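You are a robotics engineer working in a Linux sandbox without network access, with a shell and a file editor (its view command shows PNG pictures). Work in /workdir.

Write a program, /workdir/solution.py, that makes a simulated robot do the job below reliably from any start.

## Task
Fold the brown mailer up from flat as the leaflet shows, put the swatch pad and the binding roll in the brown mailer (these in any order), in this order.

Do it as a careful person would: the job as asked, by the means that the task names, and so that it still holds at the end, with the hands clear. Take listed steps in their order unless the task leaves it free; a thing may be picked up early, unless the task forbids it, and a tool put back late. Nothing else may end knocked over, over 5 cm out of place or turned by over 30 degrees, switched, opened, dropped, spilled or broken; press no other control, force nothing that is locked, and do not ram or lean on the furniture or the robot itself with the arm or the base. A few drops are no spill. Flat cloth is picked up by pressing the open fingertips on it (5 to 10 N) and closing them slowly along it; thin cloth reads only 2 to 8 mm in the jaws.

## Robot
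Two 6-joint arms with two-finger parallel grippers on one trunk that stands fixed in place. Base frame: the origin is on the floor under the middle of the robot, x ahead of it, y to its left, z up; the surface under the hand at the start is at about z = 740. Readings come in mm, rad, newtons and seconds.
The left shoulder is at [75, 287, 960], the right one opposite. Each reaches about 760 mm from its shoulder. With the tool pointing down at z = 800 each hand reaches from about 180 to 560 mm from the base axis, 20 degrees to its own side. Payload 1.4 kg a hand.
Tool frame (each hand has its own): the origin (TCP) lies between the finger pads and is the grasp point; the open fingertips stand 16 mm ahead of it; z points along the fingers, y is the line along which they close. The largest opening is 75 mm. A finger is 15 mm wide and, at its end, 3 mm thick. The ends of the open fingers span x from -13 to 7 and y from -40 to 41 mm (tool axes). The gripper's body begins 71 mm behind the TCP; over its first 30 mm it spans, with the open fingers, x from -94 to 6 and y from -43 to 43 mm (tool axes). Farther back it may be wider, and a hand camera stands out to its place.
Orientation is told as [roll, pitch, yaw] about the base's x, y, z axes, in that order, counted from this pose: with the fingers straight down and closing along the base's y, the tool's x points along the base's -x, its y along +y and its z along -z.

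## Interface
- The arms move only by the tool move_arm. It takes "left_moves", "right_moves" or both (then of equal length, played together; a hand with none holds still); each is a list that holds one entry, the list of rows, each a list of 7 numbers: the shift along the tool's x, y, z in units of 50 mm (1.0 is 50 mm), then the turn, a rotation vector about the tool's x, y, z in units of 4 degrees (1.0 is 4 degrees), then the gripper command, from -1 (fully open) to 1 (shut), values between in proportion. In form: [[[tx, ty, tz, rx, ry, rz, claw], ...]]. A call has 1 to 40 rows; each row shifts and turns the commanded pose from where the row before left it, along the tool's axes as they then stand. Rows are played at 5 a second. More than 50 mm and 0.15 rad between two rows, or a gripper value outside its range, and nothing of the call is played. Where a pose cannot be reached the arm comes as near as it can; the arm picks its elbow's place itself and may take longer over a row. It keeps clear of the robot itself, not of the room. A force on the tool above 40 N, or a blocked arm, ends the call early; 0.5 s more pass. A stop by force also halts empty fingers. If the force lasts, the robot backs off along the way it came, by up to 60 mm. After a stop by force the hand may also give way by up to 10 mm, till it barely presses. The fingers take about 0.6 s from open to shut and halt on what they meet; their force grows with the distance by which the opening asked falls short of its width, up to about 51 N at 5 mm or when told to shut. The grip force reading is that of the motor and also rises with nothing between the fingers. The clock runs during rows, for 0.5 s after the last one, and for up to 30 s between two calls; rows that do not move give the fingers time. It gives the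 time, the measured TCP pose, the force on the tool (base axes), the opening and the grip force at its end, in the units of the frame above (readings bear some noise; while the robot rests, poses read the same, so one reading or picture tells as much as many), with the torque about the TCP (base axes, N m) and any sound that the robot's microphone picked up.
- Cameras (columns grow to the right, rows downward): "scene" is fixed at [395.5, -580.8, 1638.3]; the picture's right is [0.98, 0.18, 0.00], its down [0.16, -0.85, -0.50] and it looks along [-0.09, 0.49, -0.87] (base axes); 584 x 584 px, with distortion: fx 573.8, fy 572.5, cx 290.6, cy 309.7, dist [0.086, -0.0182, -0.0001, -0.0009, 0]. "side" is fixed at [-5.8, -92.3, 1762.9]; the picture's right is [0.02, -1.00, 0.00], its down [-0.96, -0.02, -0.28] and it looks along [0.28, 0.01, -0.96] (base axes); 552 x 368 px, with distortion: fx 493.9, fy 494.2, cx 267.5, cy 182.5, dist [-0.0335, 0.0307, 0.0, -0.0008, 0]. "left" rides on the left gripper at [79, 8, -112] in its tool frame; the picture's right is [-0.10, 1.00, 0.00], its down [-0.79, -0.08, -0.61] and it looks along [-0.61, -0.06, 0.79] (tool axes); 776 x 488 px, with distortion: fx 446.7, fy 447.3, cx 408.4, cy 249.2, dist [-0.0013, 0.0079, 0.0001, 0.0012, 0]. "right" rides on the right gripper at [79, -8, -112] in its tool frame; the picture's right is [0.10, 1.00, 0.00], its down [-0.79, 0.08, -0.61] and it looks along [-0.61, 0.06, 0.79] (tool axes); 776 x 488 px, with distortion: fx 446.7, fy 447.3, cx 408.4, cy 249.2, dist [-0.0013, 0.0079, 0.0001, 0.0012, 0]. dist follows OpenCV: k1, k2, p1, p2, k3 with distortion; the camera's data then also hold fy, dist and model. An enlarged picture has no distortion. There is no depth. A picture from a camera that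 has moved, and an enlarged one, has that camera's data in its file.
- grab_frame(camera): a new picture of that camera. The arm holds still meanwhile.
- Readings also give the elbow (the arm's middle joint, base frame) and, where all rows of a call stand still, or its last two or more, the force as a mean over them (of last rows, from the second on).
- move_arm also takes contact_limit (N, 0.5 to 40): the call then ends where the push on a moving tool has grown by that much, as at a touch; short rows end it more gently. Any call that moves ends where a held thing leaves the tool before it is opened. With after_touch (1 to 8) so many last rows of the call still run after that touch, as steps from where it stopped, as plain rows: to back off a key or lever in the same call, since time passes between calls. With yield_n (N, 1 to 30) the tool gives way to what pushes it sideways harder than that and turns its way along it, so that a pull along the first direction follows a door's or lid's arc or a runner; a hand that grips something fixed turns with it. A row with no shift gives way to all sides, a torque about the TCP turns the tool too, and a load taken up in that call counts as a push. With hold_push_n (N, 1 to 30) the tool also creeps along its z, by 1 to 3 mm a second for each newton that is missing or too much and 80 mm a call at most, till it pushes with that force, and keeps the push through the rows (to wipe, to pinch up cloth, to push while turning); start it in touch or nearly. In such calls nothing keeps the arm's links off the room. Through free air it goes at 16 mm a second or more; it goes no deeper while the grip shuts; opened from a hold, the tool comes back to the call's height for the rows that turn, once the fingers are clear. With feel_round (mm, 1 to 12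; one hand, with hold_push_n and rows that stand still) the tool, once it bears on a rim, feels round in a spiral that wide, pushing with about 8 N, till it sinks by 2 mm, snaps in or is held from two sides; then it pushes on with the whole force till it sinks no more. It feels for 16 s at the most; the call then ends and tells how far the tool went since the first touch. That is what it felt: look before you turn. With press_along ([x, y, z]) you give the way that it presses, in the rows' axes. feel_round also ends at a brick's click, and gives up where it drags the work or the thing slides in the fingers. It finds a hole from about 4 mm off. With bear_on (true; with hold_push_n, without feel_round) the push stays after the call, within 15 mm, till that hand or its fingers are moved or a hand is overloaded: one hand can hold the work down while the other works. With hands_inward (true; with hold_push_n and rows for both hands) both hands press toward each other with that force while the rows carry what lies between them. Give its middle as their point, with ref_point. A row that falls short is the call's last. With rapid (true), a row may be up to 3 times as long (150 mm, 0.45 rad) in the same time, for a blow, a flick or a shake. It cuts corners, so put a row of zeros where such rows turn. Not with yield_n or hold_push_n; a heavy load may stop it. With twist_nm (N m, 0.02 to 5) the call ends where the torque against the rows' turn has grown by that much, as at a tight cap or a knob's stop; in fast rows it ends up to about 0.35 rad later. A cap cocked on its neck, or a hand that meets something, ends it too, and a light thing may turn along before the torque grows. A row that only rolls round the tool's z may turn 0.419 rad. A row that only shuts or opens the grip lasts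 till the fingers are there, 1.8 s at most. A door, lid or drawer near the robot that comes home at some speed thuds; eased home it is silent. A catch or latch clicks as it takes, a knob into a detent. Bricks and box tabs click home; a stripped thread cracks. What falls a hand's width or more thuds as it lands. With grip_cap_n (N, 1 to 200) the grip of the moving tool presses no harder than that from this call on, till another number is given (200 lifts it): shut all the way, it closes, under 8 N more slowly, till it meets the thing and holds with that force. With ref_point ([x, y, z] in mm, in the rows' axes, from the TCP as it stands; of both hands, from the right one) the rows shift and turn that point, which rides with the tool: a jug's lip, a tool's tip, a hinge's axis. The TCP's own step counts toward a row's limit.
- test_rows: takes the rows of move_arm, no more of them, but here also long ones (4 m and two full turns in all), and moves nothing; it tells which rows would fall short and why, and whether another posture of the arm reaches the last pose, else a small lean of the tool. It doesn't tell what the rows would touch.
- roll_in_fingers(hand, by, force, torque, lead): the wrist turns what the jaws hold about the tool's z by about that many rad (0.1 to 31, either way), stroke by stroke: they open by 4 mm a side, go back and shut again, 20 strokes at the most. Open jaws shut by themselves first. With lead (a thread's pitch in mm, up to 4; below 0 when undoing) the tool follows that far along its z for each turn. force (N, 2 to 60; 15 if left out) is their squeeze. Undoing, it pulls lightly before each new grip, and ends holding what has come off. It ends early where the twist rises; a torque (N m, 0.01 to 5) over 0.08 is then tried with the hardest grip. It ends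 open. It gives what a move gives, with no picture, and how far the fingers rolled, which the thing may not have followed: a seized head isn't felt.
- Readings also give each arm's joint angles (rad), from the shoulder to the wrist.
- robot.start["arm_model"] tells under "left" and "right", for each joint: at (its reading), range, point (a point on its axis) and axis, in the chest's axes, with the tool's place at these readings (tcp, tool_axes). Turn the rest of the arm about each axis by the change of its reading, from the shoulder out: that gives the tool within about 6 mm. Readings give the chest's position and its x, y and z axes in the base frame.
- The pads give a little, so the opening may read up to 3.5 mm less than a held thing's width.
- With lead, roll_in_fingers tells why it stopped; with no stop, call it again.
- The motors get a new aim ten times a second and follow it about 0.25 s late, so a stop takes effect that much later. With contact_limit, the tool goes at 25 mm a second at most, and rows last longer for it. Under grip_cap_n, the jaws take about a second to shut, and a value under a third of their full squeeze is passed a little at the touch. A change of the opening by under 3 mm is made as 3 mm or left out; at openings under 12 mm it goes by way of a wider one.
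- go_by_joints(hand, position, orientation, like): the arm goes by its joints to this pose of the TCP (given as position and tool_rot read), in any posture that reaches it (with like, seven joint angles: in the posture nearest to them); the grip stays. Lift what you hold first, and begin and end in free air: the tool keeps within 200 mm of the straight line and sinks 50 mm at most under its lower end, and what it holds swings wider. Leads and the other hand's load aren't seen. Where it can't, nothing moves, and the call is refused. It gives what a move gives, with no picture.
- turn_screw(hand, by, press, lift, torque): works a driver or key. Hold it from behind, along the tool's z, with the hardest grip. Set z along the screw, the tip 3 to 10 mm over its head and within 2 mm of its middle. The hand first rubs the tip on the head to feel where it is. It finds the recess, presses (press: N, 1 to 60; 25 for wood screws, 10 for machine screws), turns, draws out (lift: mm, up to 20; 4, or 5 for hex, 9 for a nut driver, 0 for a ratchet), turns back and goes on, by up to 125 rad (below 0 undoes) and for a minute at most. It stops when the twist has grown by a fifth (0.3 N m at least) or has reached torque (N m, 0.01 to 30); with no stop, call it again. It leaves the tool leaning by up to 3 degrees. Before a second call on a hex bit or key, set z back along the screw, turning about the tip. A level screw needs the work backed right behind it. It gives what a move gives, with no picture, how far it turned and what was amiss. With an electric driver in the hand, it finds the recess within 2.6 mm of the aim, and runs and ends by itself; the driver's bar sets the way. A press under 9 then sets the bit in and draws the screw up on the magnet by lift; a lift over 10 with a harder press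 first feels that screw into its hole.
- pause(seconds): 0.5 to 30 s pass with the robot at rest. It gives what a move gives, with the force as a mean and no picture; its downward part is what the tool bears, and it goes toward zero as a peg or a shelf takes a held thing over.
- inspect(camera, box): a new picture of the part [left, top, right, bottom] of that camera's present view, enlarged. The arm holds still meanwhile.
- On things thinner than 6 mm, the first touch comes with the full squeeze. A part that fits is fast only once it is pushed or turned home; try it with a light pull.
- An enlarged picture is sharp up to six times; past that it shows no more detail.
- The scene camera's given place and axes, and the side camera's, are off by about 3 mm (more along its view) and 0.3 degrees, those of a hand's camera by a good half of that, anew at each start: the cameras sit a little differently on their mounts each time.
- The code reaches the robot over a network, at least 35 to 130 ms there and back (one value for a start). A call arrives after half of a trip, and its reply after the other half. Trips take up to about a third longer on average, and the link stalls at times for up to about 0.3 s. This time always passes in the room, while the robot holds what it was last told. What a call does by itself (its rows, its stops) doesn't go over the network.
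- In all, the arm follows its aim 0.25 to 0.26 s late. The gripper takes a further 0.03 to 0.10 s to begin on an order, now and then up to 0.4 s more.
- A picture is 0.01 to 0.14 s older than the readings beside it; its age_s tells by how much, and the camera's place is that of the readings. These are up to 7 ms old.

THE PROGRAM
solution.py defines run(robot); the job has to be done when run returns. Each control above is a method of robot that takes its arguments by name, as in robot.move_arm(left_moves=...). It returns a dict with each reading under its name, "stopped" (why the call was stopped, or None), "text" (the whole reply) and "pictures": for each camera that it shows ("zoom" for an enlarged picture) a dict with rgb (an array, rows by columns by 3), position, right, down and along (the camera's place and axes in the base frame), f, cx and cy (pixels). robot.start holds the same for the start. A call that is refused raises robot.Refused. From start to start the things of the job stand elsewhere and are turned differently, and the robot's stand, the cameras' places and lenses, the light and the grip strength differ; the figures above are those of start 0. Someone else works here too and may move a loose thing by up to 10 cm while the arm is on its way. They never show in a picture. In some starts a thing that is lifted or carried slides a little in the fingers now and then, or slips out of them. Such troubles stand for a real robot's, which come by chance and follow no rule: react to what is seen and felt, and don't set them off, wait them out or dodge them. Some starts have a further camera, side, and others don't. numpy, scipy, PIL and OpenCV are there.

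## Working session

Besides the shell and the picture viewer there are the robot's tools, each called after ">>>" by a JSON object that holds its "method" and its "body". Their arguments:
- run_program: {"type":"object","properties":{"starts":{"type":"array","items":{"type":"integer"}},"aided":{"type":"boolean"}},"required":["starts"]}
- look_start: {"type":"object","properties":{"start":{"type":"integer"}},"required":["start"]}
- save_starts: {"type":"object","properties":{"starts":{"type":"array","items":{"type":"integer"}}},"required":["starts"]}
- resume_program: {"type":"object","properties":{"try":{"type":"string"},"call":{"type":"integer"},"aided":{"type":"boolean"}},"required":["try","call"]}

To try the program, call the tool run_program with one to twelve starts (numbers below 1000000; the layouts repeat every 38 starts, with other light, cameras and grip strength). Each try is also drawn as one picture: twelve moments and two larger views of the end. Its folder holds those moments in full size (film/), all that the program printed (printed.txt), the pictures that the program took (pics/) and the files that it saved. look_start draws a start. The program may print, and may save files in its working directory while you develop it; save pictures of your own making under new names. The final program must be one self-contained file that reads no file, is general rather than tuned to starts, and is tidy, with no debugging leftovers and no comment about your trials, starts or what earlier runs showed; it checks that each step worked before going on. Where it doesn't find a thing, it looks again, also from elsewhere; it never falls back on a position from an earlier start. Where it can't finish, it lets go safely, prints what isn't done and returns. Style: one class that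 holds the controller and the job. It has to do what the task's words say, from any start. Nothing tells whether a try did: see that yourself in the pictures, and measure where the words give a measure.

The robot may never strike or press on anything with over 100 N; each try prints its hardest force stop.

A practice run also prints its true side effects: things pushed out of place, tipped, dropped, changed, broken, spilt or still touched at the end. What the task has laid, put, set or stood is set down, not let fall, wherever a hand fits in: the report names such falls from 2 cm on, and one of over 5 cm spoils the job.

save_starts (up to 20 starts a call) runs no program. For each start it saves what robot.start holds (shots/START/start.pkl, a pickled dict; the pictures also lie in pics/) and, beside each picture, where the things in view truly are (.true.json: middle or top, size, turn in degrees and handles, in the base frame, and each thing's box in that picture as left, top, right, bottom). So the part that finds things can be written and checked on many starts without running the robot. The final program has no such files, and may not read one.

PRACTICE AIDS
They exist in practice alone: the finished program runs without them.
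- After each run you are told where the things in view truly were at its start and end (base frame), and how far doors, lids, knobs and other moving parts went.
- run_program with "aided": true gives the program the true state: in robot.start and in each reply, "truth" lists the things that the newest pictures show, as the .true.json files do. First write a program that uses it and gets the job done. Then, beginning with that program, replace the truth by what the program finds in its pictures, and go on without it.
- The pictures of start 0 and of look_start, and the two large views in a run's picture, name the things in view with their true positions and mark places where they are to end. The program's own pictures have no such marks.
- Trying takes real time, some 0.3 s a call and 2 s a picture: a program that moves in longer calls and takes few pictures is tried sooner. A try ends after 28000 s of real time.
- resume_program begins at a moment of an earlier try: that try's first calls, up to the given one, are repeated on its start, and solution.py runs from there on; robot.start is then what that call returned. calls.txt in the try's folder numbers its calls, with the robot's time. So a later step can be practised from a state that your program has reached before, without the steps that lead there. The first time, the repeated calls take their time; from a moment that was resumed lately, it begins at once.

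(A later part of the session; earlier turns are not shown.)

```bash
cd /workdir && cat src/e_pack.py src/exp.py src/fine.py
```

```text
    # ---- Finding and carrying the things

    def right_step(self, point, yaw, roll, lean, opening, **more):
        """A step of the right hand, for a point and a yaw in the base frame."""
        origin, axes, _ = self.frame('right')
        return Step((point - origin) @ axes, tool(self.pose[2] - yaw, roll, lean), opening, **more)

    def grasp(self, name, pose, lean, twist=0, roll=0, slack=12):
        """The step at which the open fingers of the right hand stand round a thing at a pose."""
        _, width, height = THINGS[name]
        level = TABLE + height / 2 + 1 + CARD * self.in_box(pose) + abs(roll) / 2
        return self.right_step(vec(*pose[:2], level), pose[2] + twist, roll, lean, width + slack,
                               ref=(0, 0, 8))

    def in_box(self, pose):
        u, v, _ = (pose - self.pose) @ spin((0, 0, self.pose[2]))
        return abs(u) < 50 and abs(v) < 85

    def glance(self, names, centre, far):
        """Notes where the right hand now sees these things; gives the view and the scores."""
        view, scores = self.sight('right', self.shoot('right')), {}
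        for name, least in names.items():
            pose, scores[name] = seek_thing(view, name, centre, far)
            self.saw(name, pose, scores[name])
            if scores[name] > least:
                self.things[name] = pose
        return view, scores

    def find_things(self, names, least_views=1):
        """Looks over the table and into the mailer till these things are found; gives the views."""
        stands = [self.right_step(vec(x, self.pose[1] - far, TABLE + 170), yaw, 0, lean, JAWS)
                  for x, far, yaw, lean in LOOKOUTS]
        stands.insert(2 if self.angles else len(stands), BOX_VIEW)
        best, views = dict.fromkeys(names, 0.3), []
        for stand in stands:
            self.fly('right', stand)
            view, scores = self.glance(best, (390, self.pose[1] - 220), 310)
            best = {name: max(best[name], scores[name]) for name in names}
            views.append(view)
            if min(best.values()) > 0.6 and len(views) >= least_views:
                break
        for name in names:
            if best[name] <= 0.3:
                raise Trouble(f'the {name} is not to be seen')
        return views

    def footprint(self, name):
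        return moved(FOOTPRINTS[name], self.things[name])

    def surroundings(self, but=None):
        """Points on all that stands up from the table, but for one thing."""
        card = card_points(self.pose, self.angles)
        return cKDTree(np.vstack(
            [card[card[:, 2] > TABLE + 8], piled(self.berth, (15, 35, 55))]
            + [piled(self.footprint(name), (12, THINGS[name][2])) for name in THINGS if name != but]))

    def strain(self, hand, step, around, pose=None):
        """How near the hand comes to its reach, the chest or anything else, at and over a step."""
        balls, radii = hand_balls(step.opening)
        place, turn = self.target(hand, step, pose)
        room = min(self.inverse(hand, place + up * UP, turn)[1] for up in (0, 85))
        chest, flange = chest_gap(place, turn), place - turn @ WRIST_TO_TCP
        outward = (flange - self.shoulder(hand)) * (1, 1, 0)
        centres = np.vstack([place + balls @ turn.T, flange + 25 * outward / np.linalg.norm(outward)])
        near = around.query(piled(centres, (0, 30, 60, 85)), distance_upper_bound=66)[0]
        gaps = vec(room / 2, chest, (near.reshape(4, -1) - (*radii, WRIST_MOTOR)).min())
        return (np.maximum(16 - gaps, 0) ** 2).sum() + 1000 * (room < 10 or chest < 3)

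    def rate_spots(self, name, poses, taken, margin=22):
        """How badly a thing would fit at each pose, between these points and the table's edges."""
        points = np.array([moved(FOOTPRINTS[name][::2], pose) for pose in poses])
        slack = np.minimum(taken.query(points + 12 * UP, distance_upper_bound=margin)[0],
                           inset(self.table, points)).min(1)
        return np.maximum(margin - slack, 0) ** 2

    def free_spots(self, name, wish, needed, *wanted):
        """The poses near a wished place at which a thing is out of the way, each with its cost."""
        poses = lattice((220, 10), (220, 10), (90, 30)) + (*wish[:2], 30)
        poses = poses[(poses[:, 0] > 215) & (poses[:, 2] < 120)
                      & (np.linalg.norm(poses[:, :2] - self.shoulder('right')[:2], axis=1) < 540)]
        costs = (np.linalg.norm(poses[:, :2] - wish[:2], axis=1) / 3
                 + 2.5 * self.rate_spots(name, poses, self.surroundings(name)))
        for weight, area in zip((4, 0.4), (needed, *wanted)):
            costs += weight * self.rate_spots(name, poses, cKDTree(area + 12 * UP), 16)
        return [(costs[best], poses[best]) for best in costs.argsort()[:250]]

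    def box_spots(self, name):
        """Poses for a thing in the mailer, each with its cost; the roll goes in the far half."""
        spots = lattice((6, 6), (50 if name == PAD else 8, 8), (60, 15))
        spots += (-3, 0 if name == PAD else 50, 30)
        poses = spots @ spin((0, 0, self.pose[2])).T + self.pose
        costs = self.rate_spots(name, poses, self.surroundings(name))
        return [(costs[best], poses[best]) for best in costs.argsort()[:150]]

    def plan_carry(self, name, spots):
        """The least awkward way to one of the spots: the hand's lean, its grip and the goal."""
        around, pose, plans = self.surroundings(name), self.things[name], []
        grips = list(product((0, -180), (0, -12, 12), (21, 13)) if name == PAD
                     else product(range(-60, 121, 15), [0], (21, 13)))
        for lean in (0, 12, 21, 29, 36):
            takes = [self.strain('right', self.grasp(name, pose, lean, twist, roll, slack), around)
                     + max(abs(pose[2] + twist - 30) - 80, 0) ** 2 / 4 + 5 * (abs(roll) + 21 - slack)
                     for twist, roll, slack in grips]
            puts = [cost + self.strain('right', self.grasp(name, goal, lean), around)
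                    for cost, goal in spots]
            plans.append((min(takes) + min(puts) + lean, lean, grips[np.argmin(takes)],
                          spots[np.argmin(puts)][1]))
        cost, *plan = min(plans)
        self.note(f'plan {cost:.0f} {plan}')
        if cost >= 1000:
            raise Trouble(f'the {name} is out of reach')
        return plan

    def approach(self, name, find_spots):
        """Brings the open hand over a thing; gives the steps that take and put it, and the goal."""
        for _ in range(4):
            lean, grip, goal = self.plan_carry(name, find_spots())
            believed = self.things[name]
            self.fly('right', drawn_back(self.grasp(name, believed, min(lean, 15), grip[0], 0, 21), 80, 10))
            if self.glance({name: 0.4}, believed, 120)[1][name] <= 0.4:
                self.find_things([name])
                continue
            change = self.things[name] - believed
            change[2] = (change[2] + 90) % 180 - 90 if name == PAD else 0
            if np.linalg.norm(change) < 15:
                pose = vec(*self.things[name][:2], believed[2] + change[2])
                return self.grasp(name, pose, lean, *grip), self.grasp(name, goal, lean), goal
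        raise Trouble(f'the hand does not get over the {name}')

    def set_down(self, step):
        """Lowers what the right hand holds till it stands, lets go and draws the hand away."""
        step = step._replace(opening=None)
        self.move('right', drawn_back(step, 0, 22)._replace(speed=15), carrying=True)
        higher = self.land('right', step)
        self.note(f'down {higher:.0f}')
        if higher > 15:
            raise Trouble('something is in the way')
        self.grip('right', self.width('right') + 12, grip_cap_n=200)
        self.move('right', drawn_back(step, 0, 30)._replace(speed=10), drawn_back(step, 0, 75))

    def carry(self, name, find_spots, height):
        """Takes a thing, lifts it that high, sets it down at a spot and looks if it lies there."""
        take, put, goal = self.approach(name, find_spots)
        start, end = (drawn_back(step, 0, height)._replace(opening=0) for step in (take, put))
        there, back = self.round_lid('right', start, end), self.round_lid('right', end, start)
        self.move('right', drawn_back(take, 0, 40), take._replace(speed=8), take)
        self.note('at')
        if self.tip('right', take.ref)[2] > take.point[2] + 9:
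            raise Trouble(f'the fingers have come down on the {name}')
        self.grip('right', 0, grip_cap_n=25)
        self.note('grip')
        if not 20 < self.width('right') < THINGS[name][1] + 8:
            raise Trouble(f'the {name} is not between the fingers')
        try:
            self.move('right', start._replace(speed=12), carrying=True)
            self.travel('right', *there, carrying=True)
            self.note('over')
            self.set_down(put)
        except Trouble:
            if self.opening['right'] == 0 and self.width('right') > 20:
                self.move('right', Step(vec(*self.tip('right')[:2], start.point[2])), carrying=True)
                self.travel('right', *back, carrying=True)
                self.set_down(take)
            raise
        self.things[name] = goal * (1, 1, name == PAD)
        self.move('right', self.within_reach('right', drawn_back(put, 60, 40)))
        if self.glance({name: 0.3}, goal, 40)[1][name] <= 0.3:
            raise Trouble(f'the {name} is not where it was put')

    def try_carry(self, name, find_spots, height):
        try:
            self.carry(name, find_spots, height)
        except Trouble as trouble:
            self.note(f'TROUBLE {trouble}')
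            self.grip('right', JAWS, grip_cap_n=200)
            self.withdraw('right')
            self.find_things(THINGS)

    # ---- Making room

    def way_to(self, goal):
        """The poses through which the mailer slides to a goal."""
        length = np.linalg.norm((goal - self.pose) * (1, 1, 3))
        return np.linspace(self.pose, goal, int(length / 15) + 2)[1:]

    def drawback(self, pose):
        """How badly a pose suits the folding, the way there included."""
        x, y, yaw = pose
        way = np.linspace(self.pose, pose, 4)[1:]
        reach = ((x - 417) / 14) ** 2 + ((y - 130) / 95) ** 4 + ((yaw - 8.5 - y / 70) / 4) ** 2
        clutter = (nearness(HIGH_SWEEP, pose, self.clutter, 15).sum()
                   + sum(nearness(BLANK, each, self.clutter, 8).sum() for each in way))
        overhang = np.maximum(12 - inset(self.table, moved(FOOTING, pose)), 0)
        in_the_way = sum(any(nearness(area, each, self.footprint(name), 9).any() for area, each
                             in zip((BLANK, BLANK, LOW_SWEEP, SIDE_SWEEP), (*way, pose)))
                         for name in THINGS)
        return (reach + clutter / 25 + (overhang ** 2).sum() / 30 + in_the_way
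                + np.linalg.norm((pose - self.pose) * (1, 1, 3)) / 300)

    def clear_way(self, needed, *wanted):
        """Moves the things off a needed area, and off a wanted one too if there is room."""
        for name in [*THINGS] * 3:
            def spots():
                return self.free_spots(name, self.things[name], needed, *wanted)

            blocking = cKDTree(needed).query(self.footprint(name))[0].min() < 8
            if blocking and spots()[0][0] < 700:
                self.try_carry(name, spots, 42)

    def slide(self, steps, goal):
        """Slides the mailer to a pose under the fingertips that stand on it at these steps."""
        pushes, way = {}, self.way_to(goal)
        for hand, step in steps.items():
            course = self.target(hand, step, goal)[0] - self.target(hand, step)[0]
            pushes[hand] = 3 * course @ self.frame(hand)[1] / max(np.linalg.norm(course), 8) - 8 * UP
        for leg in ([self.pose], *np.array_split(way, len(way) // 4 + 1), [goal] * 3, [goal] * 3):
            orders = {hand: [] for hand in steps}
            for self.pose in leg:
                for hand, step in steps.items():
                    orders[hand] += self.straight(hand, [step._replace(push=pushes[hand])])
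            self.play(orders)
            self.note('slid')
            for hand, step in steps.items():
                pushes[hand] += np.clip(self.bearing(hand) - 20, 0, 8) * UP
                if (self.pose == goal).all():
                    pushes[hand] += np.clip(self.lack(hand, step) * (1, 1, 0), -3, 3)

    def drag(self, goal):
        """Drags the flat blank to a pose with the shut fingers of both hands."""
        around = self.surroundings()
        options = [Step(vec(*spot, CARD + lean / 10), tool(yaw, 0, lean), 0) for spot in DRAG_SPOTS
                   for yaw in (0, -30, -60, -90) for lean in (10, 22, 34)]

        def awkwardness(hand, step):
            return sum(self.strain(hand, step, around, pose) - step.point[1] / 10 + 500 * (
                inset(self.table, self.frame(hand, pose)[0] + self.frame(hand, pose)[1] @ step.point)
                < 15) for pose in (self.pose, goal))

        steps = {hand: min(options, key=partial(awkwardness, hand)) for hand in HANDS}
        self.note(f'drag {goal} {[(s.point, round(awkwardness(h, s))) for h, s in steps.items()]}')
        self.play({hand: self.swing(hand, drawn_back(step, 0, 75)) for hand, step in steps.items()})
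        steps = {hand: drawn_back(step, 0, self.land(hand, step)) for hand, step in steps.items()}
        self.slide(steps, goal)
        self.play({hand: self.straight(hand, [step._replace(push=-5 * UP, rows=2),
                                              drawn_back(step, 0, 12)._replace(speed=6),
                                              drawn_back(step, 0, 80)])
                   for hand, step in steps.items()})
        self.play({hand: self.swing(hand, self.within_reach(hand, OVERVIEW)) for hand in HANDS})
        self.look('left', anywhere=True)

    def make_room(self):
        """Learns where everything is, and brings the blank to where both hands can fold it."""
        views = self.survey()
        self.park('left')
        views += self.find_things(THINGS, 3)
        self.table, self.clutter, self.berth = map_table(
            views, np.vstack([moved(BLANK.data, self.pose), *map(self.footprint, THINGS)]))

    def place_blank(self):
        for attempt in range(5):
            goal = min(lattice((21, 7), (120, 10), (5, 2.5)) + (410, 135, 10.5), key=self.drawback)
            self.note(f'pose {self.pose} {self.drawback(self.pose):.1f} goal {goal} {self.drawback(goal):.1f}')
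            if self.drawback(self.pose) < self.drawback(goal) + 1.2 + attempt:
                self.home = self.pose
                self.clear_way(moved(LOW_SWEEP.data, self.pose), moved(SIDE_SWEEP.data, self.pose))
                return self.park('right')
            way = [moved(BLANK.data, pose) for pose in self.way_to(goal)]
            self.clear_way(np.vstack([*way, moved(LOW_SWEEP.data, goal)]),
                           moved(SIDE_SWEEP.data, goal))
            self.drag(goal)
        raise Trouble('the blank does not follow the fingers')

    # ---- The job

    def clear_right_side(self):
        self.hold('left', 'right side')
        self.find_things(THINGS)
        self.clear_way(moved(SIDE_SWEEP.data, self.pose), moved(PACKING_ROOM, self.packing_pose()))
        self.fly('right', OVERVIEW)

    def packing_pose(self):
        return vec(self.pose[0], min(self.pose[1], 115), self.pose[2])

    def hand_over(self):
        """Slides the box to where the right hand reaches into it, and takes the left hand away."""
        goal = self.packing_pose()
        if self.pose[1] > goal[1] + 15:
            self.hold('left', 'right side')
            self.clear_way(moved(PACKING_ROOM, goal))
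            self.fly('right', Step((-70, 330, 150), OVERVIEW.turn))
            self.home = goal
            self.slide({'left': Step(vec(*self.tip('left')))}, goal)
        self.unhold()
        self.review('left')
        self.travel('left', self.within_reach('left', Step((-70, 310, 170), OVERVIEW.turn)))
        self.review('right')

    def pack(self, name):
        """Puts a thing in the mailer; from an awkward place, by way of a handier one."""
        def spots():
            handy = self.free_spots(name, self.pose - (60, 230, 0), card_points(self.pose, self.angles))
            return self.box_spots(name) + [(cost + 400 * 3 ** attempt, pose) for cost, pose in handy]

        for attempt in range(6):
            self.try_carry(name, spots, 82)
            if self.in_box(self.things[name]):
                return
        raise Trouble(f'the {name} does not get into the mailer')

    def check_contents(self):
        """Looks from above whether both things lie in the mailer, and packs what does not."""
        self.fly('right', BOX_VIEW)
        scores = self.glance(dict.fromkeys(THINGS, 0.3), self.pose, 110)[1]
        for name in THINGS:
            if scores[name] <= 0.3:
                self.find_things([name])
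            if not self.in_box(self.things[name]):
                self.pack(name)
        self.fly('right', BOX_VIEW)

    def steps(self):
        bend, mend = partial(partial, self.bend), partial(partial, self.mend)
        return {
            'finding the mailer and the things': self.make_room,
            'placing the blank': self.place_blank,
            'creasing the front wall': bend('left', self.crease_wall, 'front', 10),
            'creasing the back wall': bend('left', self.crease_wall, 'back', 8, 'back'),
            'lifting the lid': bend('left', self.lift_lid, 'back', 45, 'back'),
            'raising the back wall': bend('left', self.raise_back_wall, 'back', 80, 'back'),
            'lifting the front wall': bend('right', self.lift_front_wall, 'front', 40, 'front'),
            'raising the front wall': bend('right', self.raise_front_wall, 'front', 78, 'right ears'),
            **{f'folding the {hand} {wall} ear in': partial(self.turn_ear_in, hand, wall, hold)
               for hand, hold in (('right', 'right ears'), ('left', 'left side'))
               for wall in ('back', 'front')},
            **{f'squaring the {wall} wall': partial(self.square, wall, 84) for wall in ('back', 'front')},
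            'raising the left side': bend('left', self.raise_side, 'left outer', 25, 'left side'),
            'locking the left side': partial(self.close_side, 'left'),
            'making room for the right side': self.clear_right_side,
            **{f'checking the {ear}': mend('right', self.fold_ear, ear, 76, 'right side')
               for ear in ('right back ear', 'right front ear')},
            'raising the right side': bend('right', self.raise_side, 'right outer', 25, 'right side'),
            'locking the right side': partial(self.close_side, 'right'),
            'bringing the box into reach': self.hand_over,
            **{f'packing the {name}': partial(self.pack, name) for name in THINGS},
            'checking the contents': self.check_contents}

    def persist(self, step, attempts=10):
        """Tries a step a few times; after a mishap the hands let go and look afresh."""
        self.clicks = 0
        for attempt in range(attempts):
            try:
                if attempt:
                    self.recover()
                    if self.table is not None:
                        self.review(HANDS[attempt % 2 == 0])
                return step()
            except (Trouble, self.robot.Refused) as trouble:
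                self.note(f'TROUBLE {trouble}')
                reason = trouble
        raise Trouble(reason)

    def mend(self, *how):
        """Touches a crease up if that can be done; the job goes on either way."""
        try:
            self.persist(partial(self.touch_up, *how), 2)
        except Trouble:
            self.recover()
            self.review('left')

    def work(self):
        """Does the job's steps in their order, and tells which are left if one fails."""
        steps = self.steps()
        try:
            for name, step in list(steps.items()):
                self.persist(step)
                del steps[name]
        except Trouble as trouble:
            print(f'Stopped: {trouble}. Not done: {"; ".join(steps)}.')
            self.recover()

    def stages(self):
        return [partial(self.persist, step) for step in self.steps().values()]

    def note(self, text):
        pass

    def saw(self, *a):
        pass
LAST=30
def setup(j):
    pass
def use_fine(j):
    def fine(t):
        a=j.robot.angles;h=j.hand;_,ax,m=j.frame(h);R=ax.T@j.true_pose(h)[1]@m
        f=lambda a:','.join(f'{x:.0f}' for x in a)
        print(f"{t}({f(j.tip(h))})r{np.degrees(np.arcsin(-R[1,2])):.0f} F({f(vec(*j.reading[h+'_wrist_force'])@ax)}) g{j.width(h):.0f}/{j.reading[h+'_finger_force']:.0f} "+' '.join(f'{c}{a.get(k,0):.0f}' for c,k in zip(('o','t','i','fe','be','F','B'),(h+' outer',h+' top',h+' inner',h+' front ear',h+' back ear','front','back'))),'CLICK'*j.reading['text'].count('click'))
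    j.note=fine
```

```bash
cd /workdir && cat src/b_arm.py src/c_see.py
```

```text
class MailerJob:
    """The controller of both arms and the job that they do."""

    def __init__(self, robot):
        self.robot = robot
        self.reading = robot.start
        self.errors = {hand: np.zeros(len(ARM_ERRORS)) for hand in HANDS}
        self.order, self.aim, self.push, self.mount = {}, {}, {}, {}
        self.opening = {hand: JAWS for hand in HANDS}
        self.pose = self.home = np.zeros(3)
        self.angles, self.known, self.holding = {}, {}, {}
        self.clicks = 0
        self.things = {}
        self.table = self.clutter = self.berth = None
        for hand in HANDS:
            self.take_stock(hand)
            view, (place, turn) = view_of(robot.start['pictures'][hand]), self.read_pose(hand)
            self.mount[hand] = (view.position - place) @ turn, view.axes @ turn

    # ---- Kinematics

    @staticmethod
    def shoulder(hand):
        return vec(60, 300 * SIDE[hand], 960)

    def forward(self, hand, q):
        """The TCP's place and turn, and a point on each joint's axis with that axis."""
        heading = spin((0, 0, np.degrees(q[0])))
        out, across = heading[:, 0], heading[:, 1]
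        shoulder = self.shoulder(hand) + 20 * out
        elbow = shoulder + UPPER_ARM * (np.sin(q[1]) * out + np.cos(q[1]) * UP)
        bend = q[1] + q[2] - FOREARM_KINK
        wrist = elbow + FOREARM * (np.sin(bend) * out + np.cos(bend) * UP)
        pitched = heading @ spin((0, np.degrees(q[1:4].sum()) - 90, 0))
        flange = wrist + WRIST * pitched[:, 0]
        turn = (pitched @ spin((0, 0, np.degrees(q[4]))) @ spin((-np.degrees(q[5]), 0, 0))
                @ spin((0, 90, 0)))
        points = np.array([self.shoulder(hand), shoulder, elbow, wrist, flange, flange])
        axes = np.array([UP, across, across, across, pitched[:, 2], -turn[:, 2]])
        return flange + turn @ WRIST_TO_TCP, turn, points, axes

    def inverse(self, hand, place, turn):
        """The joint angles of a pose, and how far (mm) it lies inside the arm's reach."""
        flange = place - turn @ WRIST_TO_TCP - self.shoulder(hand)
        heading = np.arctan2(flange[1], flange[0])
        out = vec(np.cos(heading), np.sin(heading), 0)
        across = vec(-out[1], out[0], 0)
        pitch = np.arctan2(-turn[2, 2], turn[:, 2] @ out)
        ahead = np.cos(pitch) * out - np.sin(pitch) * UP
        above = np.sin(pitch) * out + np.cos(pitch) * UP
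        wrist = flange - WRIST * ahead - 20 * out
        span = np.linalg.norm(wrist)
        bend = np.arccos(np.clip((span ** 2 - UPPER_ARM ** 2 - FOREARM ** 2)
                                 / (2 * UPPER_ARM * FOREARM), -1, 1))
        lift = (np.arctan2(wrist @ out, wrist[2])
                - np.arctan2(FOREARM * np.sin(bend), UPPER_ARM + FOREARM * np.cos(bend)))
        elbow = bend + FOREARM_KINK
        q = vec(heading, lift, elbow, pitch - lift - elbow + np.pi / 2,
                np.arcsin(np.clip(turn[:, 2] @ across, -1, 1)),
                np.arctan2(-turn[:, 1] @ above, -turn[:, 0] @ above))
        room = 200 * np.minimum(q - JOINT_MIN, JOINT_MAX - q).min()
        return q, min(room, UPPER_ARM + FOREARM - span)

    def posture(self, hand, place, turn, push=NO_PUSH):
        """A pose's joint angles, and the joints' torques from the arm's weight and from a push."""
        q = self.inverse(hand, place, turn)[0]
        _, _, points, axes = self.forward(hand, q)

        def torques(at, force):
            return (np.cross(at - points, force) * axes).sum(1) / 1000

        weight = sum(torques(centre, -9.81 * mass * UP) * (np.arange(6) < joints)
                     for centre, mass, joints in ((points[2], 1.0, 2), (points[3], 0.8, 3),
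                                                  (points[4], 0.4, 4),
                                                  (place + turn @ (-44, 0, -120), 1.0, 6)))
        return q, weight, torques(place + turn @ push.ref, push.force)

    def corrected(self, hand, posture, errors):
        """Where the tool truly is when the motors read this posture."""
        q, weight, effort = posture
        load = weight - effort
        off = errors[:6] + (SAG + errors[6:12]) * load + errors[12:18] * np.tanh(load / 0.05)
        place, turn, _, _ = self.forward(hand, q + np.radians(off))
        foot, tilt = self.shoulder(hand), spin(errors[18:21])
        return foot + tilt @ (place - foot) + errors[21:24], tilt @ turn

    def order_for(self, hand, place, turn, push):
        """The pose to order so that the soft arm truly gets there and pushes with that force."""
        order_place, order_turn = place, turn
        for _ in range(3):
            posture = self.posture(hand, order_place, order_turn, push)
            got_place, got_turn = self.corrected(hand, posture, self.errors[hand])
            order_place = order_place + place - got_place
            order_turn = turn @ got_turn.T @ order_turn
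        q, room = self.inverse(hand, order_place, order_turn)
        order_place, order_turn, _, _ = self.forward(
            hand, np.clip(q + posture[2] / STIFFNESS, JOINT_MIN, JOINT_MAX))
        too_near = max(-chest_gap(order_place, order_turn), 0)
        if room < 0 or too_near > 30:
            raise Trouble(f'the {hand} hand cannot reach {place.round()}')
        return order_place + (too_near, 0, 0), order_turn

    # ---- Readings

    def read_pose(self, hand):
        turn = Rotation.from_euler('xyz', self.reading[f'{hand}_tool_rot']).as_matrix()
        return vec(*self.reading[f'{hand}_position']), turn @ FINGERS_DOWN

    def true_pose(self, hand):
        return self.corrected(hand, self.posture(hand, *self.read_pose(hand), self.push[hand]),
                              self.errors[hand])

    def take_stock(self, hand):
        """Plans the hand's next move from where it stands now."""
        self.push[hand] = NO_PUSH
        self.order[hand] = Order(*self.read_pose(hand), self.opening[hand])
        self.aim[hand] = self.true_pose(hand)

    def frame(self, hand, pose=None):
        """The origin and axes of the mailer's frame, and the mirror for this hand's side."""
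        x, y, yaw = self.pose if pose is None else pose
        mirror = np.diag([1.0, SIDE[hand], 1.0])
        return vec(x, y, TABLE), spin((0, 0, yaw)) @ mirror, mirror

    def tip(self, hand, ref=TIP):
        """Where a point of the tool is in the mailer's frame."""
        origin, axes, mirror = self.frame(hand)
        place, turn = self.true_pose(hand)
        return (place + turn @ mirror @ ref - origin) @ axes

    def width(self, hand):
        return self.reading[f'{hand}_grip_width']

    def bearing(self, hand):
        """How hard the tool presses down."""
        return self.reading[f'{hand}_wrist_force'][2]

    # ---- Moves

    def target(self, hand, step, pose=None):
        """The TCP's place and turn in the base frame at a step."""
        origin, axes, mirror = self.frame(hand, pose)
        turn = self.aim[hand][1] if step.turn is None else axes @ step.turn @ mirror
        return origin + axes @ step.point - turn @ mirror @ step.ref, turn

    def room(self, hand, steps, pose=None):
        """How far (mm) the worst of these steps lies inside the arm's reach."""
        return min(self.inverse(hand, *self.target(hand, step, pose))[1] for step in steps)

    def row(self, hand, place, turn, opening, push=NO_PUSH):
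        """Takes this as the hand's new aim, and gives the order that leads there."""
        order = Order(*self.order_for(hand, place, turn, push), opening)
        self.aim[hand], self.opening[hand], self.push[hand] = (place, turn), opening, push
        return order

    def straight(self, hand, steps):
        """The orders that go through the steps on straight lines."""
        _, axes, mirror = self.frame(hand)
        rows = []
        for step in steps:
            ref = mirror @ step.ref
            (place, turn), opening, push = self.aim[hand], self.opening[hand], self.push[hand].force
            goal_place, goal_turn = self.target(hand, step)
            start = place + turn @ ref
            shift, swing = goal_place + goal_turn @ ref - start, spin_of(turn.T @ goal_turn)
            spread = 0 if step.opening is None else step.opening - opening
            extra = axes @ step.push - push
            count = int(np.ceil(max(step.rows, np.linalg.norm(shift) / step.speed,
                                    np.linalg.norm(swing) / 7, np.linalg.norm(extra) / 8)))
            for part in np.arange(1, count + 1) / count:
                now = turn @ spin(swing * part)
                rows.append(self.row(hand, start + shift * part - now @ ref, now,
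                                     opening + spread * part, Push(push + extra * part, ref)))
        return rows

    def play(self, orders, carrying=False, **options):
        """Plays each hand's orders, and takes them up again where a mere brush has ended them."""
        moving = list(orders)
        for _ in range(8):
            stop, orders = self.send(orders, options)
            if not stop:
                return
            meant = {hand: orders.get(hand) or [self.order[hand]] for hand in HANDS}
            for hand in HANDS:
                self.order[hand] = Order(*self.read_pose(hand), self.order[hand].opening)
            if carrying or 'held thing' not in stop:
                break
            self.note('brush')
            orders = {hand: some[:1] + some for hand, some in meant.items()}
        for hand in HANDS:
            if hand in moving:
                self.take_stock(hand)
            else:
                self.send({hand: meant[hand][-1:] * 3}, {})
        raise Trouble(f'a move ended early ({stop})')

    def send(self, orders, options):
        """Calls move_arm; if it stops, tells why and which orders are left."""
        rows = {hand: subdivide([self.order[hand], *some]) for hand, some in orders.items()}
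        count = max(map(len, rows.values()))
        rows = {hand: some + some[-1:] * (count - len(some)) for hand, some in rows.items()}
        for first in range(0, count - 1, 40):
            self.reading = self.robot.move_arm(**options, **{
                f'{hand}_moves': [list(map(row_between, some[first:first + 40], some[first + 1:]))]
                for hand, some in rows.items()})
            self.clicks += self.reading['text'].count('click')
            stop = self.reading['stopped'] or ''.join(key for key in self.reading if 'reach' in key)
            if stop:
                reached = first + int((re.findall(r'row (\d+)', stop) or [1])[0])
                return stop, {hand: some[reached:] for hand, some in rows.items()}
        self.order.update({hand: some[-1] for hand, some in rows.items()})
        return None, {}

    def move(self, hand, *steps, **options):
        self.play({hand: self.straight(hand, steps)}, **options)

    def grip(self, hand, opening, **options):
        """Opens or shuts the fingers in one go, with the arm held still."""
        self.opening[hand] = opening
        self.play({hand: [self.order[hand]._replace(opening=opening)] * 4}, **options)

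    def land(self, hand, step):
        """Lowers the tool till it bears on what lies near a step; tells how much higher that is."""
        self.move(hand, drawn_back(step, 0, 18), drawn_back(step, 0, 14))
        free = self.bearing(hand)
        for height in np.arange(11, -8, -2.5):
            self.move(hand, drawn_back(step, 0, height))
            if self.bearing(hand) > free + 6:
                break
        return self.tip(hand, step.ref)[2] - step.point[2]

    def lack(self, hand, step):
        """The further push that would bring the soft arm to this step's point."""
        _, axes, mirror = self.frame(hand)
        place, turn, points, hinges = self.forward(hand, self.inverse(hand, *self.aim[hand])[0])
        levers = np.cross(hinges, place + turn @ mirror @ step.ref - points) @ axes
        give = levers.T * (1 / STIFFNESS + np.radians(SAG)) @ levers / 1000
        return np.linalg.solve(give + 0.2 * np.eye(3), step.point - self.tip(hand, step.ref))

    def follow(self, hand, *legs):
        """Moves leg by leg against the card's spring, and adds the push that has been lacking."""
        extra = np.zeros(3)
        for leg in legs:
            self.move(hand, *(step._replace(push=step.push + extra) for step in leg))
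            self.note(f'leg {leg[-1].point.round()} {(leg[-1].push + extra).round()}')
            extra += np.clip(0.75 * self.lack(hand, leg[-1]), -5, 5)
            extra *= 16 / max(np.linalg.norm(extra), 16)

    def swing(self, hand, step):
        """The orders that turn the joints evenly to a step, through free air."""
        start = self.inverse(hand, *self.aim[hand])[0]
        goal = self.inverse(hand, *self.target(hand, step))[0]
        path = [self.forward(hand, q)[:2] for q in np.linspace(start, goal, 9)]
        length = sum(max(np.linalg.norm(b[0] - a[0]) / 42,
                         np.linalg.norm(spin_of(a[1].T @ b[1])) / 7.5)
                     for a, b in zip(path, path[1:]))
        opening = self.opening[hand] if step.opening is None else step.opening
        return [self.row(hand, *self.forward(hand, q)[:2], opening)
                for q in np.linspace(start, goal, int(length) + 2)[1:]]

    def travel(self, hand, *steps, **options):
        self.play({hand: [row for step in steps for row in self.swing(hand, step)]}, **options)

    def wait(self, seconds):
        self.reading = self.robot.pause(seconds=seconds)

    # ---- Seeing

    def picture(self, camera):
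        return self.robot.grab_frame(camera=camera)['pictures'][camera]

    def shoot(self, hand):
        """The arm's posture, and a picture of the hand's camera placed in the tool's frame."""
        view = view_of(self.picture(hand))
        position, axes = self.mount[hand]
        turn = view.axes.T @ axes
        return (self.posture(hand, view.position - turn @ position, turn, self.push[hand]),
                view._replace(position=position, axes=axes))

    def sight(self, hand, shot, errors=None):
        """The view of a shot, from where the camera truly was."""
        errors = self.errors[hand] if errors is None else errors
        place, turn = self.corrected(hand, shot[0], errors)
        mount = nudged(shot[1], errors[24:])
        return mount._replace(position=place + turn @ mount.position, axes=mount.axes @ turn.T)

    def within_reach(self, hand, step):
        """The step, drawn lower or toward the hand's shoulder as far as its reach asks."""
        origin, axes, _ = self.frame(hand)
        home = ((self.shoulder(hand) + (150, 0, 0) - origin) @ axes - step.point) * (1, 1, 0)
        for back in np.arange(0, 1, 0.05):
            for height in (step.point[2], min(step.point[2], 130)):
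                nearer = step._replace(point=vec(*step.point[:2], height) + back * home)
                if self.room(hand, [nearer]) > 20 and chest_gap(*self.target(hand, nearer)) > -10:
                    return nearer
        raise Trouble(f'the {hand} hand cannot get above the mailer')

    def find_blank(self):
        """The blank's rough pose: from the fixed cameras if they show it, else from the hands."""
        def best_of(pictures):
            return max((seek_mailer(view_of(picture), vec(360, 100, 0), {}, 230, 60)
                        for picture in pictures), key=lambda found: found[1])

        pose, score = best_of(picture for name, picture in self.robot.start['pictures'].items()
                              if name not in HANDS)
        for v in (260, 120):
            if score > 0.25:
                break
            self.pose = vec(360, 0, 0)
            self.play({hand: self.swing(hand, Step((-60, v, 230), tool(-35))) for hand in HANDS})
            pose, score = best_of(map(self.picture, ('scene', *HANDS)))
        if score < 0.15:
            raise Trouble('the flat mailer is not to be seen')
        return pose

    def survey(self):
        """Views the blank from many postures, to learn its pose and both arms' errors."""
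        blank = self.find_blank()
        self.pose = vec(max(blank[0], 380), blank[1], np.clip(blank[2], 5, 15))
        shots = []
        for point, turn in SURVEY:
            step = Step(point, tool(*turn))
            self.play({hand: self.swing(hand, self.within_reach(hand, step)) for hand in HANDS})
            shots += [(hand, self.shoot(hand)) for hand in HANDS]
        fits = [align(seek_camera(self.sight(hand, shot), blank), blank, {}, (3, 15), (0, 0), {},
                      (20, 12, 6, 3)) for hand, shot in shots]
        blank = self.calibrate(blank, shots, [fit.edges for fit in fits])
        edges = [find_edges(self.sight(hand, shot), blank, {}, 5) for hand, shot in shots]
        self.pose = self.calibrate(blank, shots, edges)
        return [self.sight(hand, shot) for hand, shot in shots]

    def calibrate(self, blank, shots, edges):
        """Fits both arms' errors and the blank's pose to the edges found in the shots."""
        used = [(hand, shot, found) for (hand, shot), found in zip(shots, edges)
                if len(found.chosen) > 50]
        if min(sum(hand == each for each, _, _ in used) for hand in HANDS) < 5:
            raise Trouble('the hands do not see enough of the blank')
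        doubt = np.r_[20, 20, 3, ARM_ERRORS, ARM_ERRORS]

        def unpack(x):
            return blank + (x * doubt)[:3], dict(zip(HANDS, np.split((x * doubt)[3:], 2)))

        def misses(x):
            pose, errors = unpack(x)
            return 0.3 * np.concatenate([x] + [
                misfit(self.sight(hand, shot, errors[hand]), pose, {}, found)
                for hand, shot, found in used])

        start = np.r_[0, 0, 0, self.errors['left'], self.errors['right']] / doubt
        result = least_squares(misses, start, loss='soft_l1', f_scale=0.3, max_nfev=15)
        if np.median(abs(result.fun[len(doubt):])) > 0.3 * 2.5:
            raise Trouble('the pictures of the blank do not agree')
        pose, self.errors = unpack(result.x)
        for hand in HANDS:
            self.aim[hand] = self.true_pose(hand)
        return pose

    def look(self, hand, *creases, locate=True, anywhere=False):
        """Brings these creases' angles, and the mailer's pose, up to date from a new picture."""
        view = self.sight(hand, self.shoot(hand))
        fit = read_mailer(view, self.pose, self.angles, creases)
        agreed = agreement(*fit[:3])
        if locate and agreed < (0.78 if anywhere else 0.6):
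            for angles in (self.angles, {**self.angles, **self.known}):
                pose = seek_mailer(view, self.pose, angles, 120, 30)[0]
                other = read_mailer(view, pose, angles, creases)
                if agreement(*other[:3]) > max(agreed + 0.1, 0.7) and len(other.edges.chosen) > 25:
                    fit, agreed, self.angles = other, agreement(*other[:3]), dict(angles)
            if anywhere and agreed < 0.4:
                raise Trouble('the mailer does not look as it should')
            if not anywhere and np.linalg.norm(fit.pose - self.pose) > 15:
                raise Trouble('the mailer has moved')
        self.angles.update({crease: fit.angles[crease] for crease in creases})
        if locate and len(fit.edges.chosen) > 25:
            self.pose = fit.pose
            self.angles.update({wall: fit.angles[wall] for wall in ('front', 'back')
                                if fit.angle_doubt.get(wall, 9) < 1.5})
        self.known = dict(self.angles)
        return fit
```

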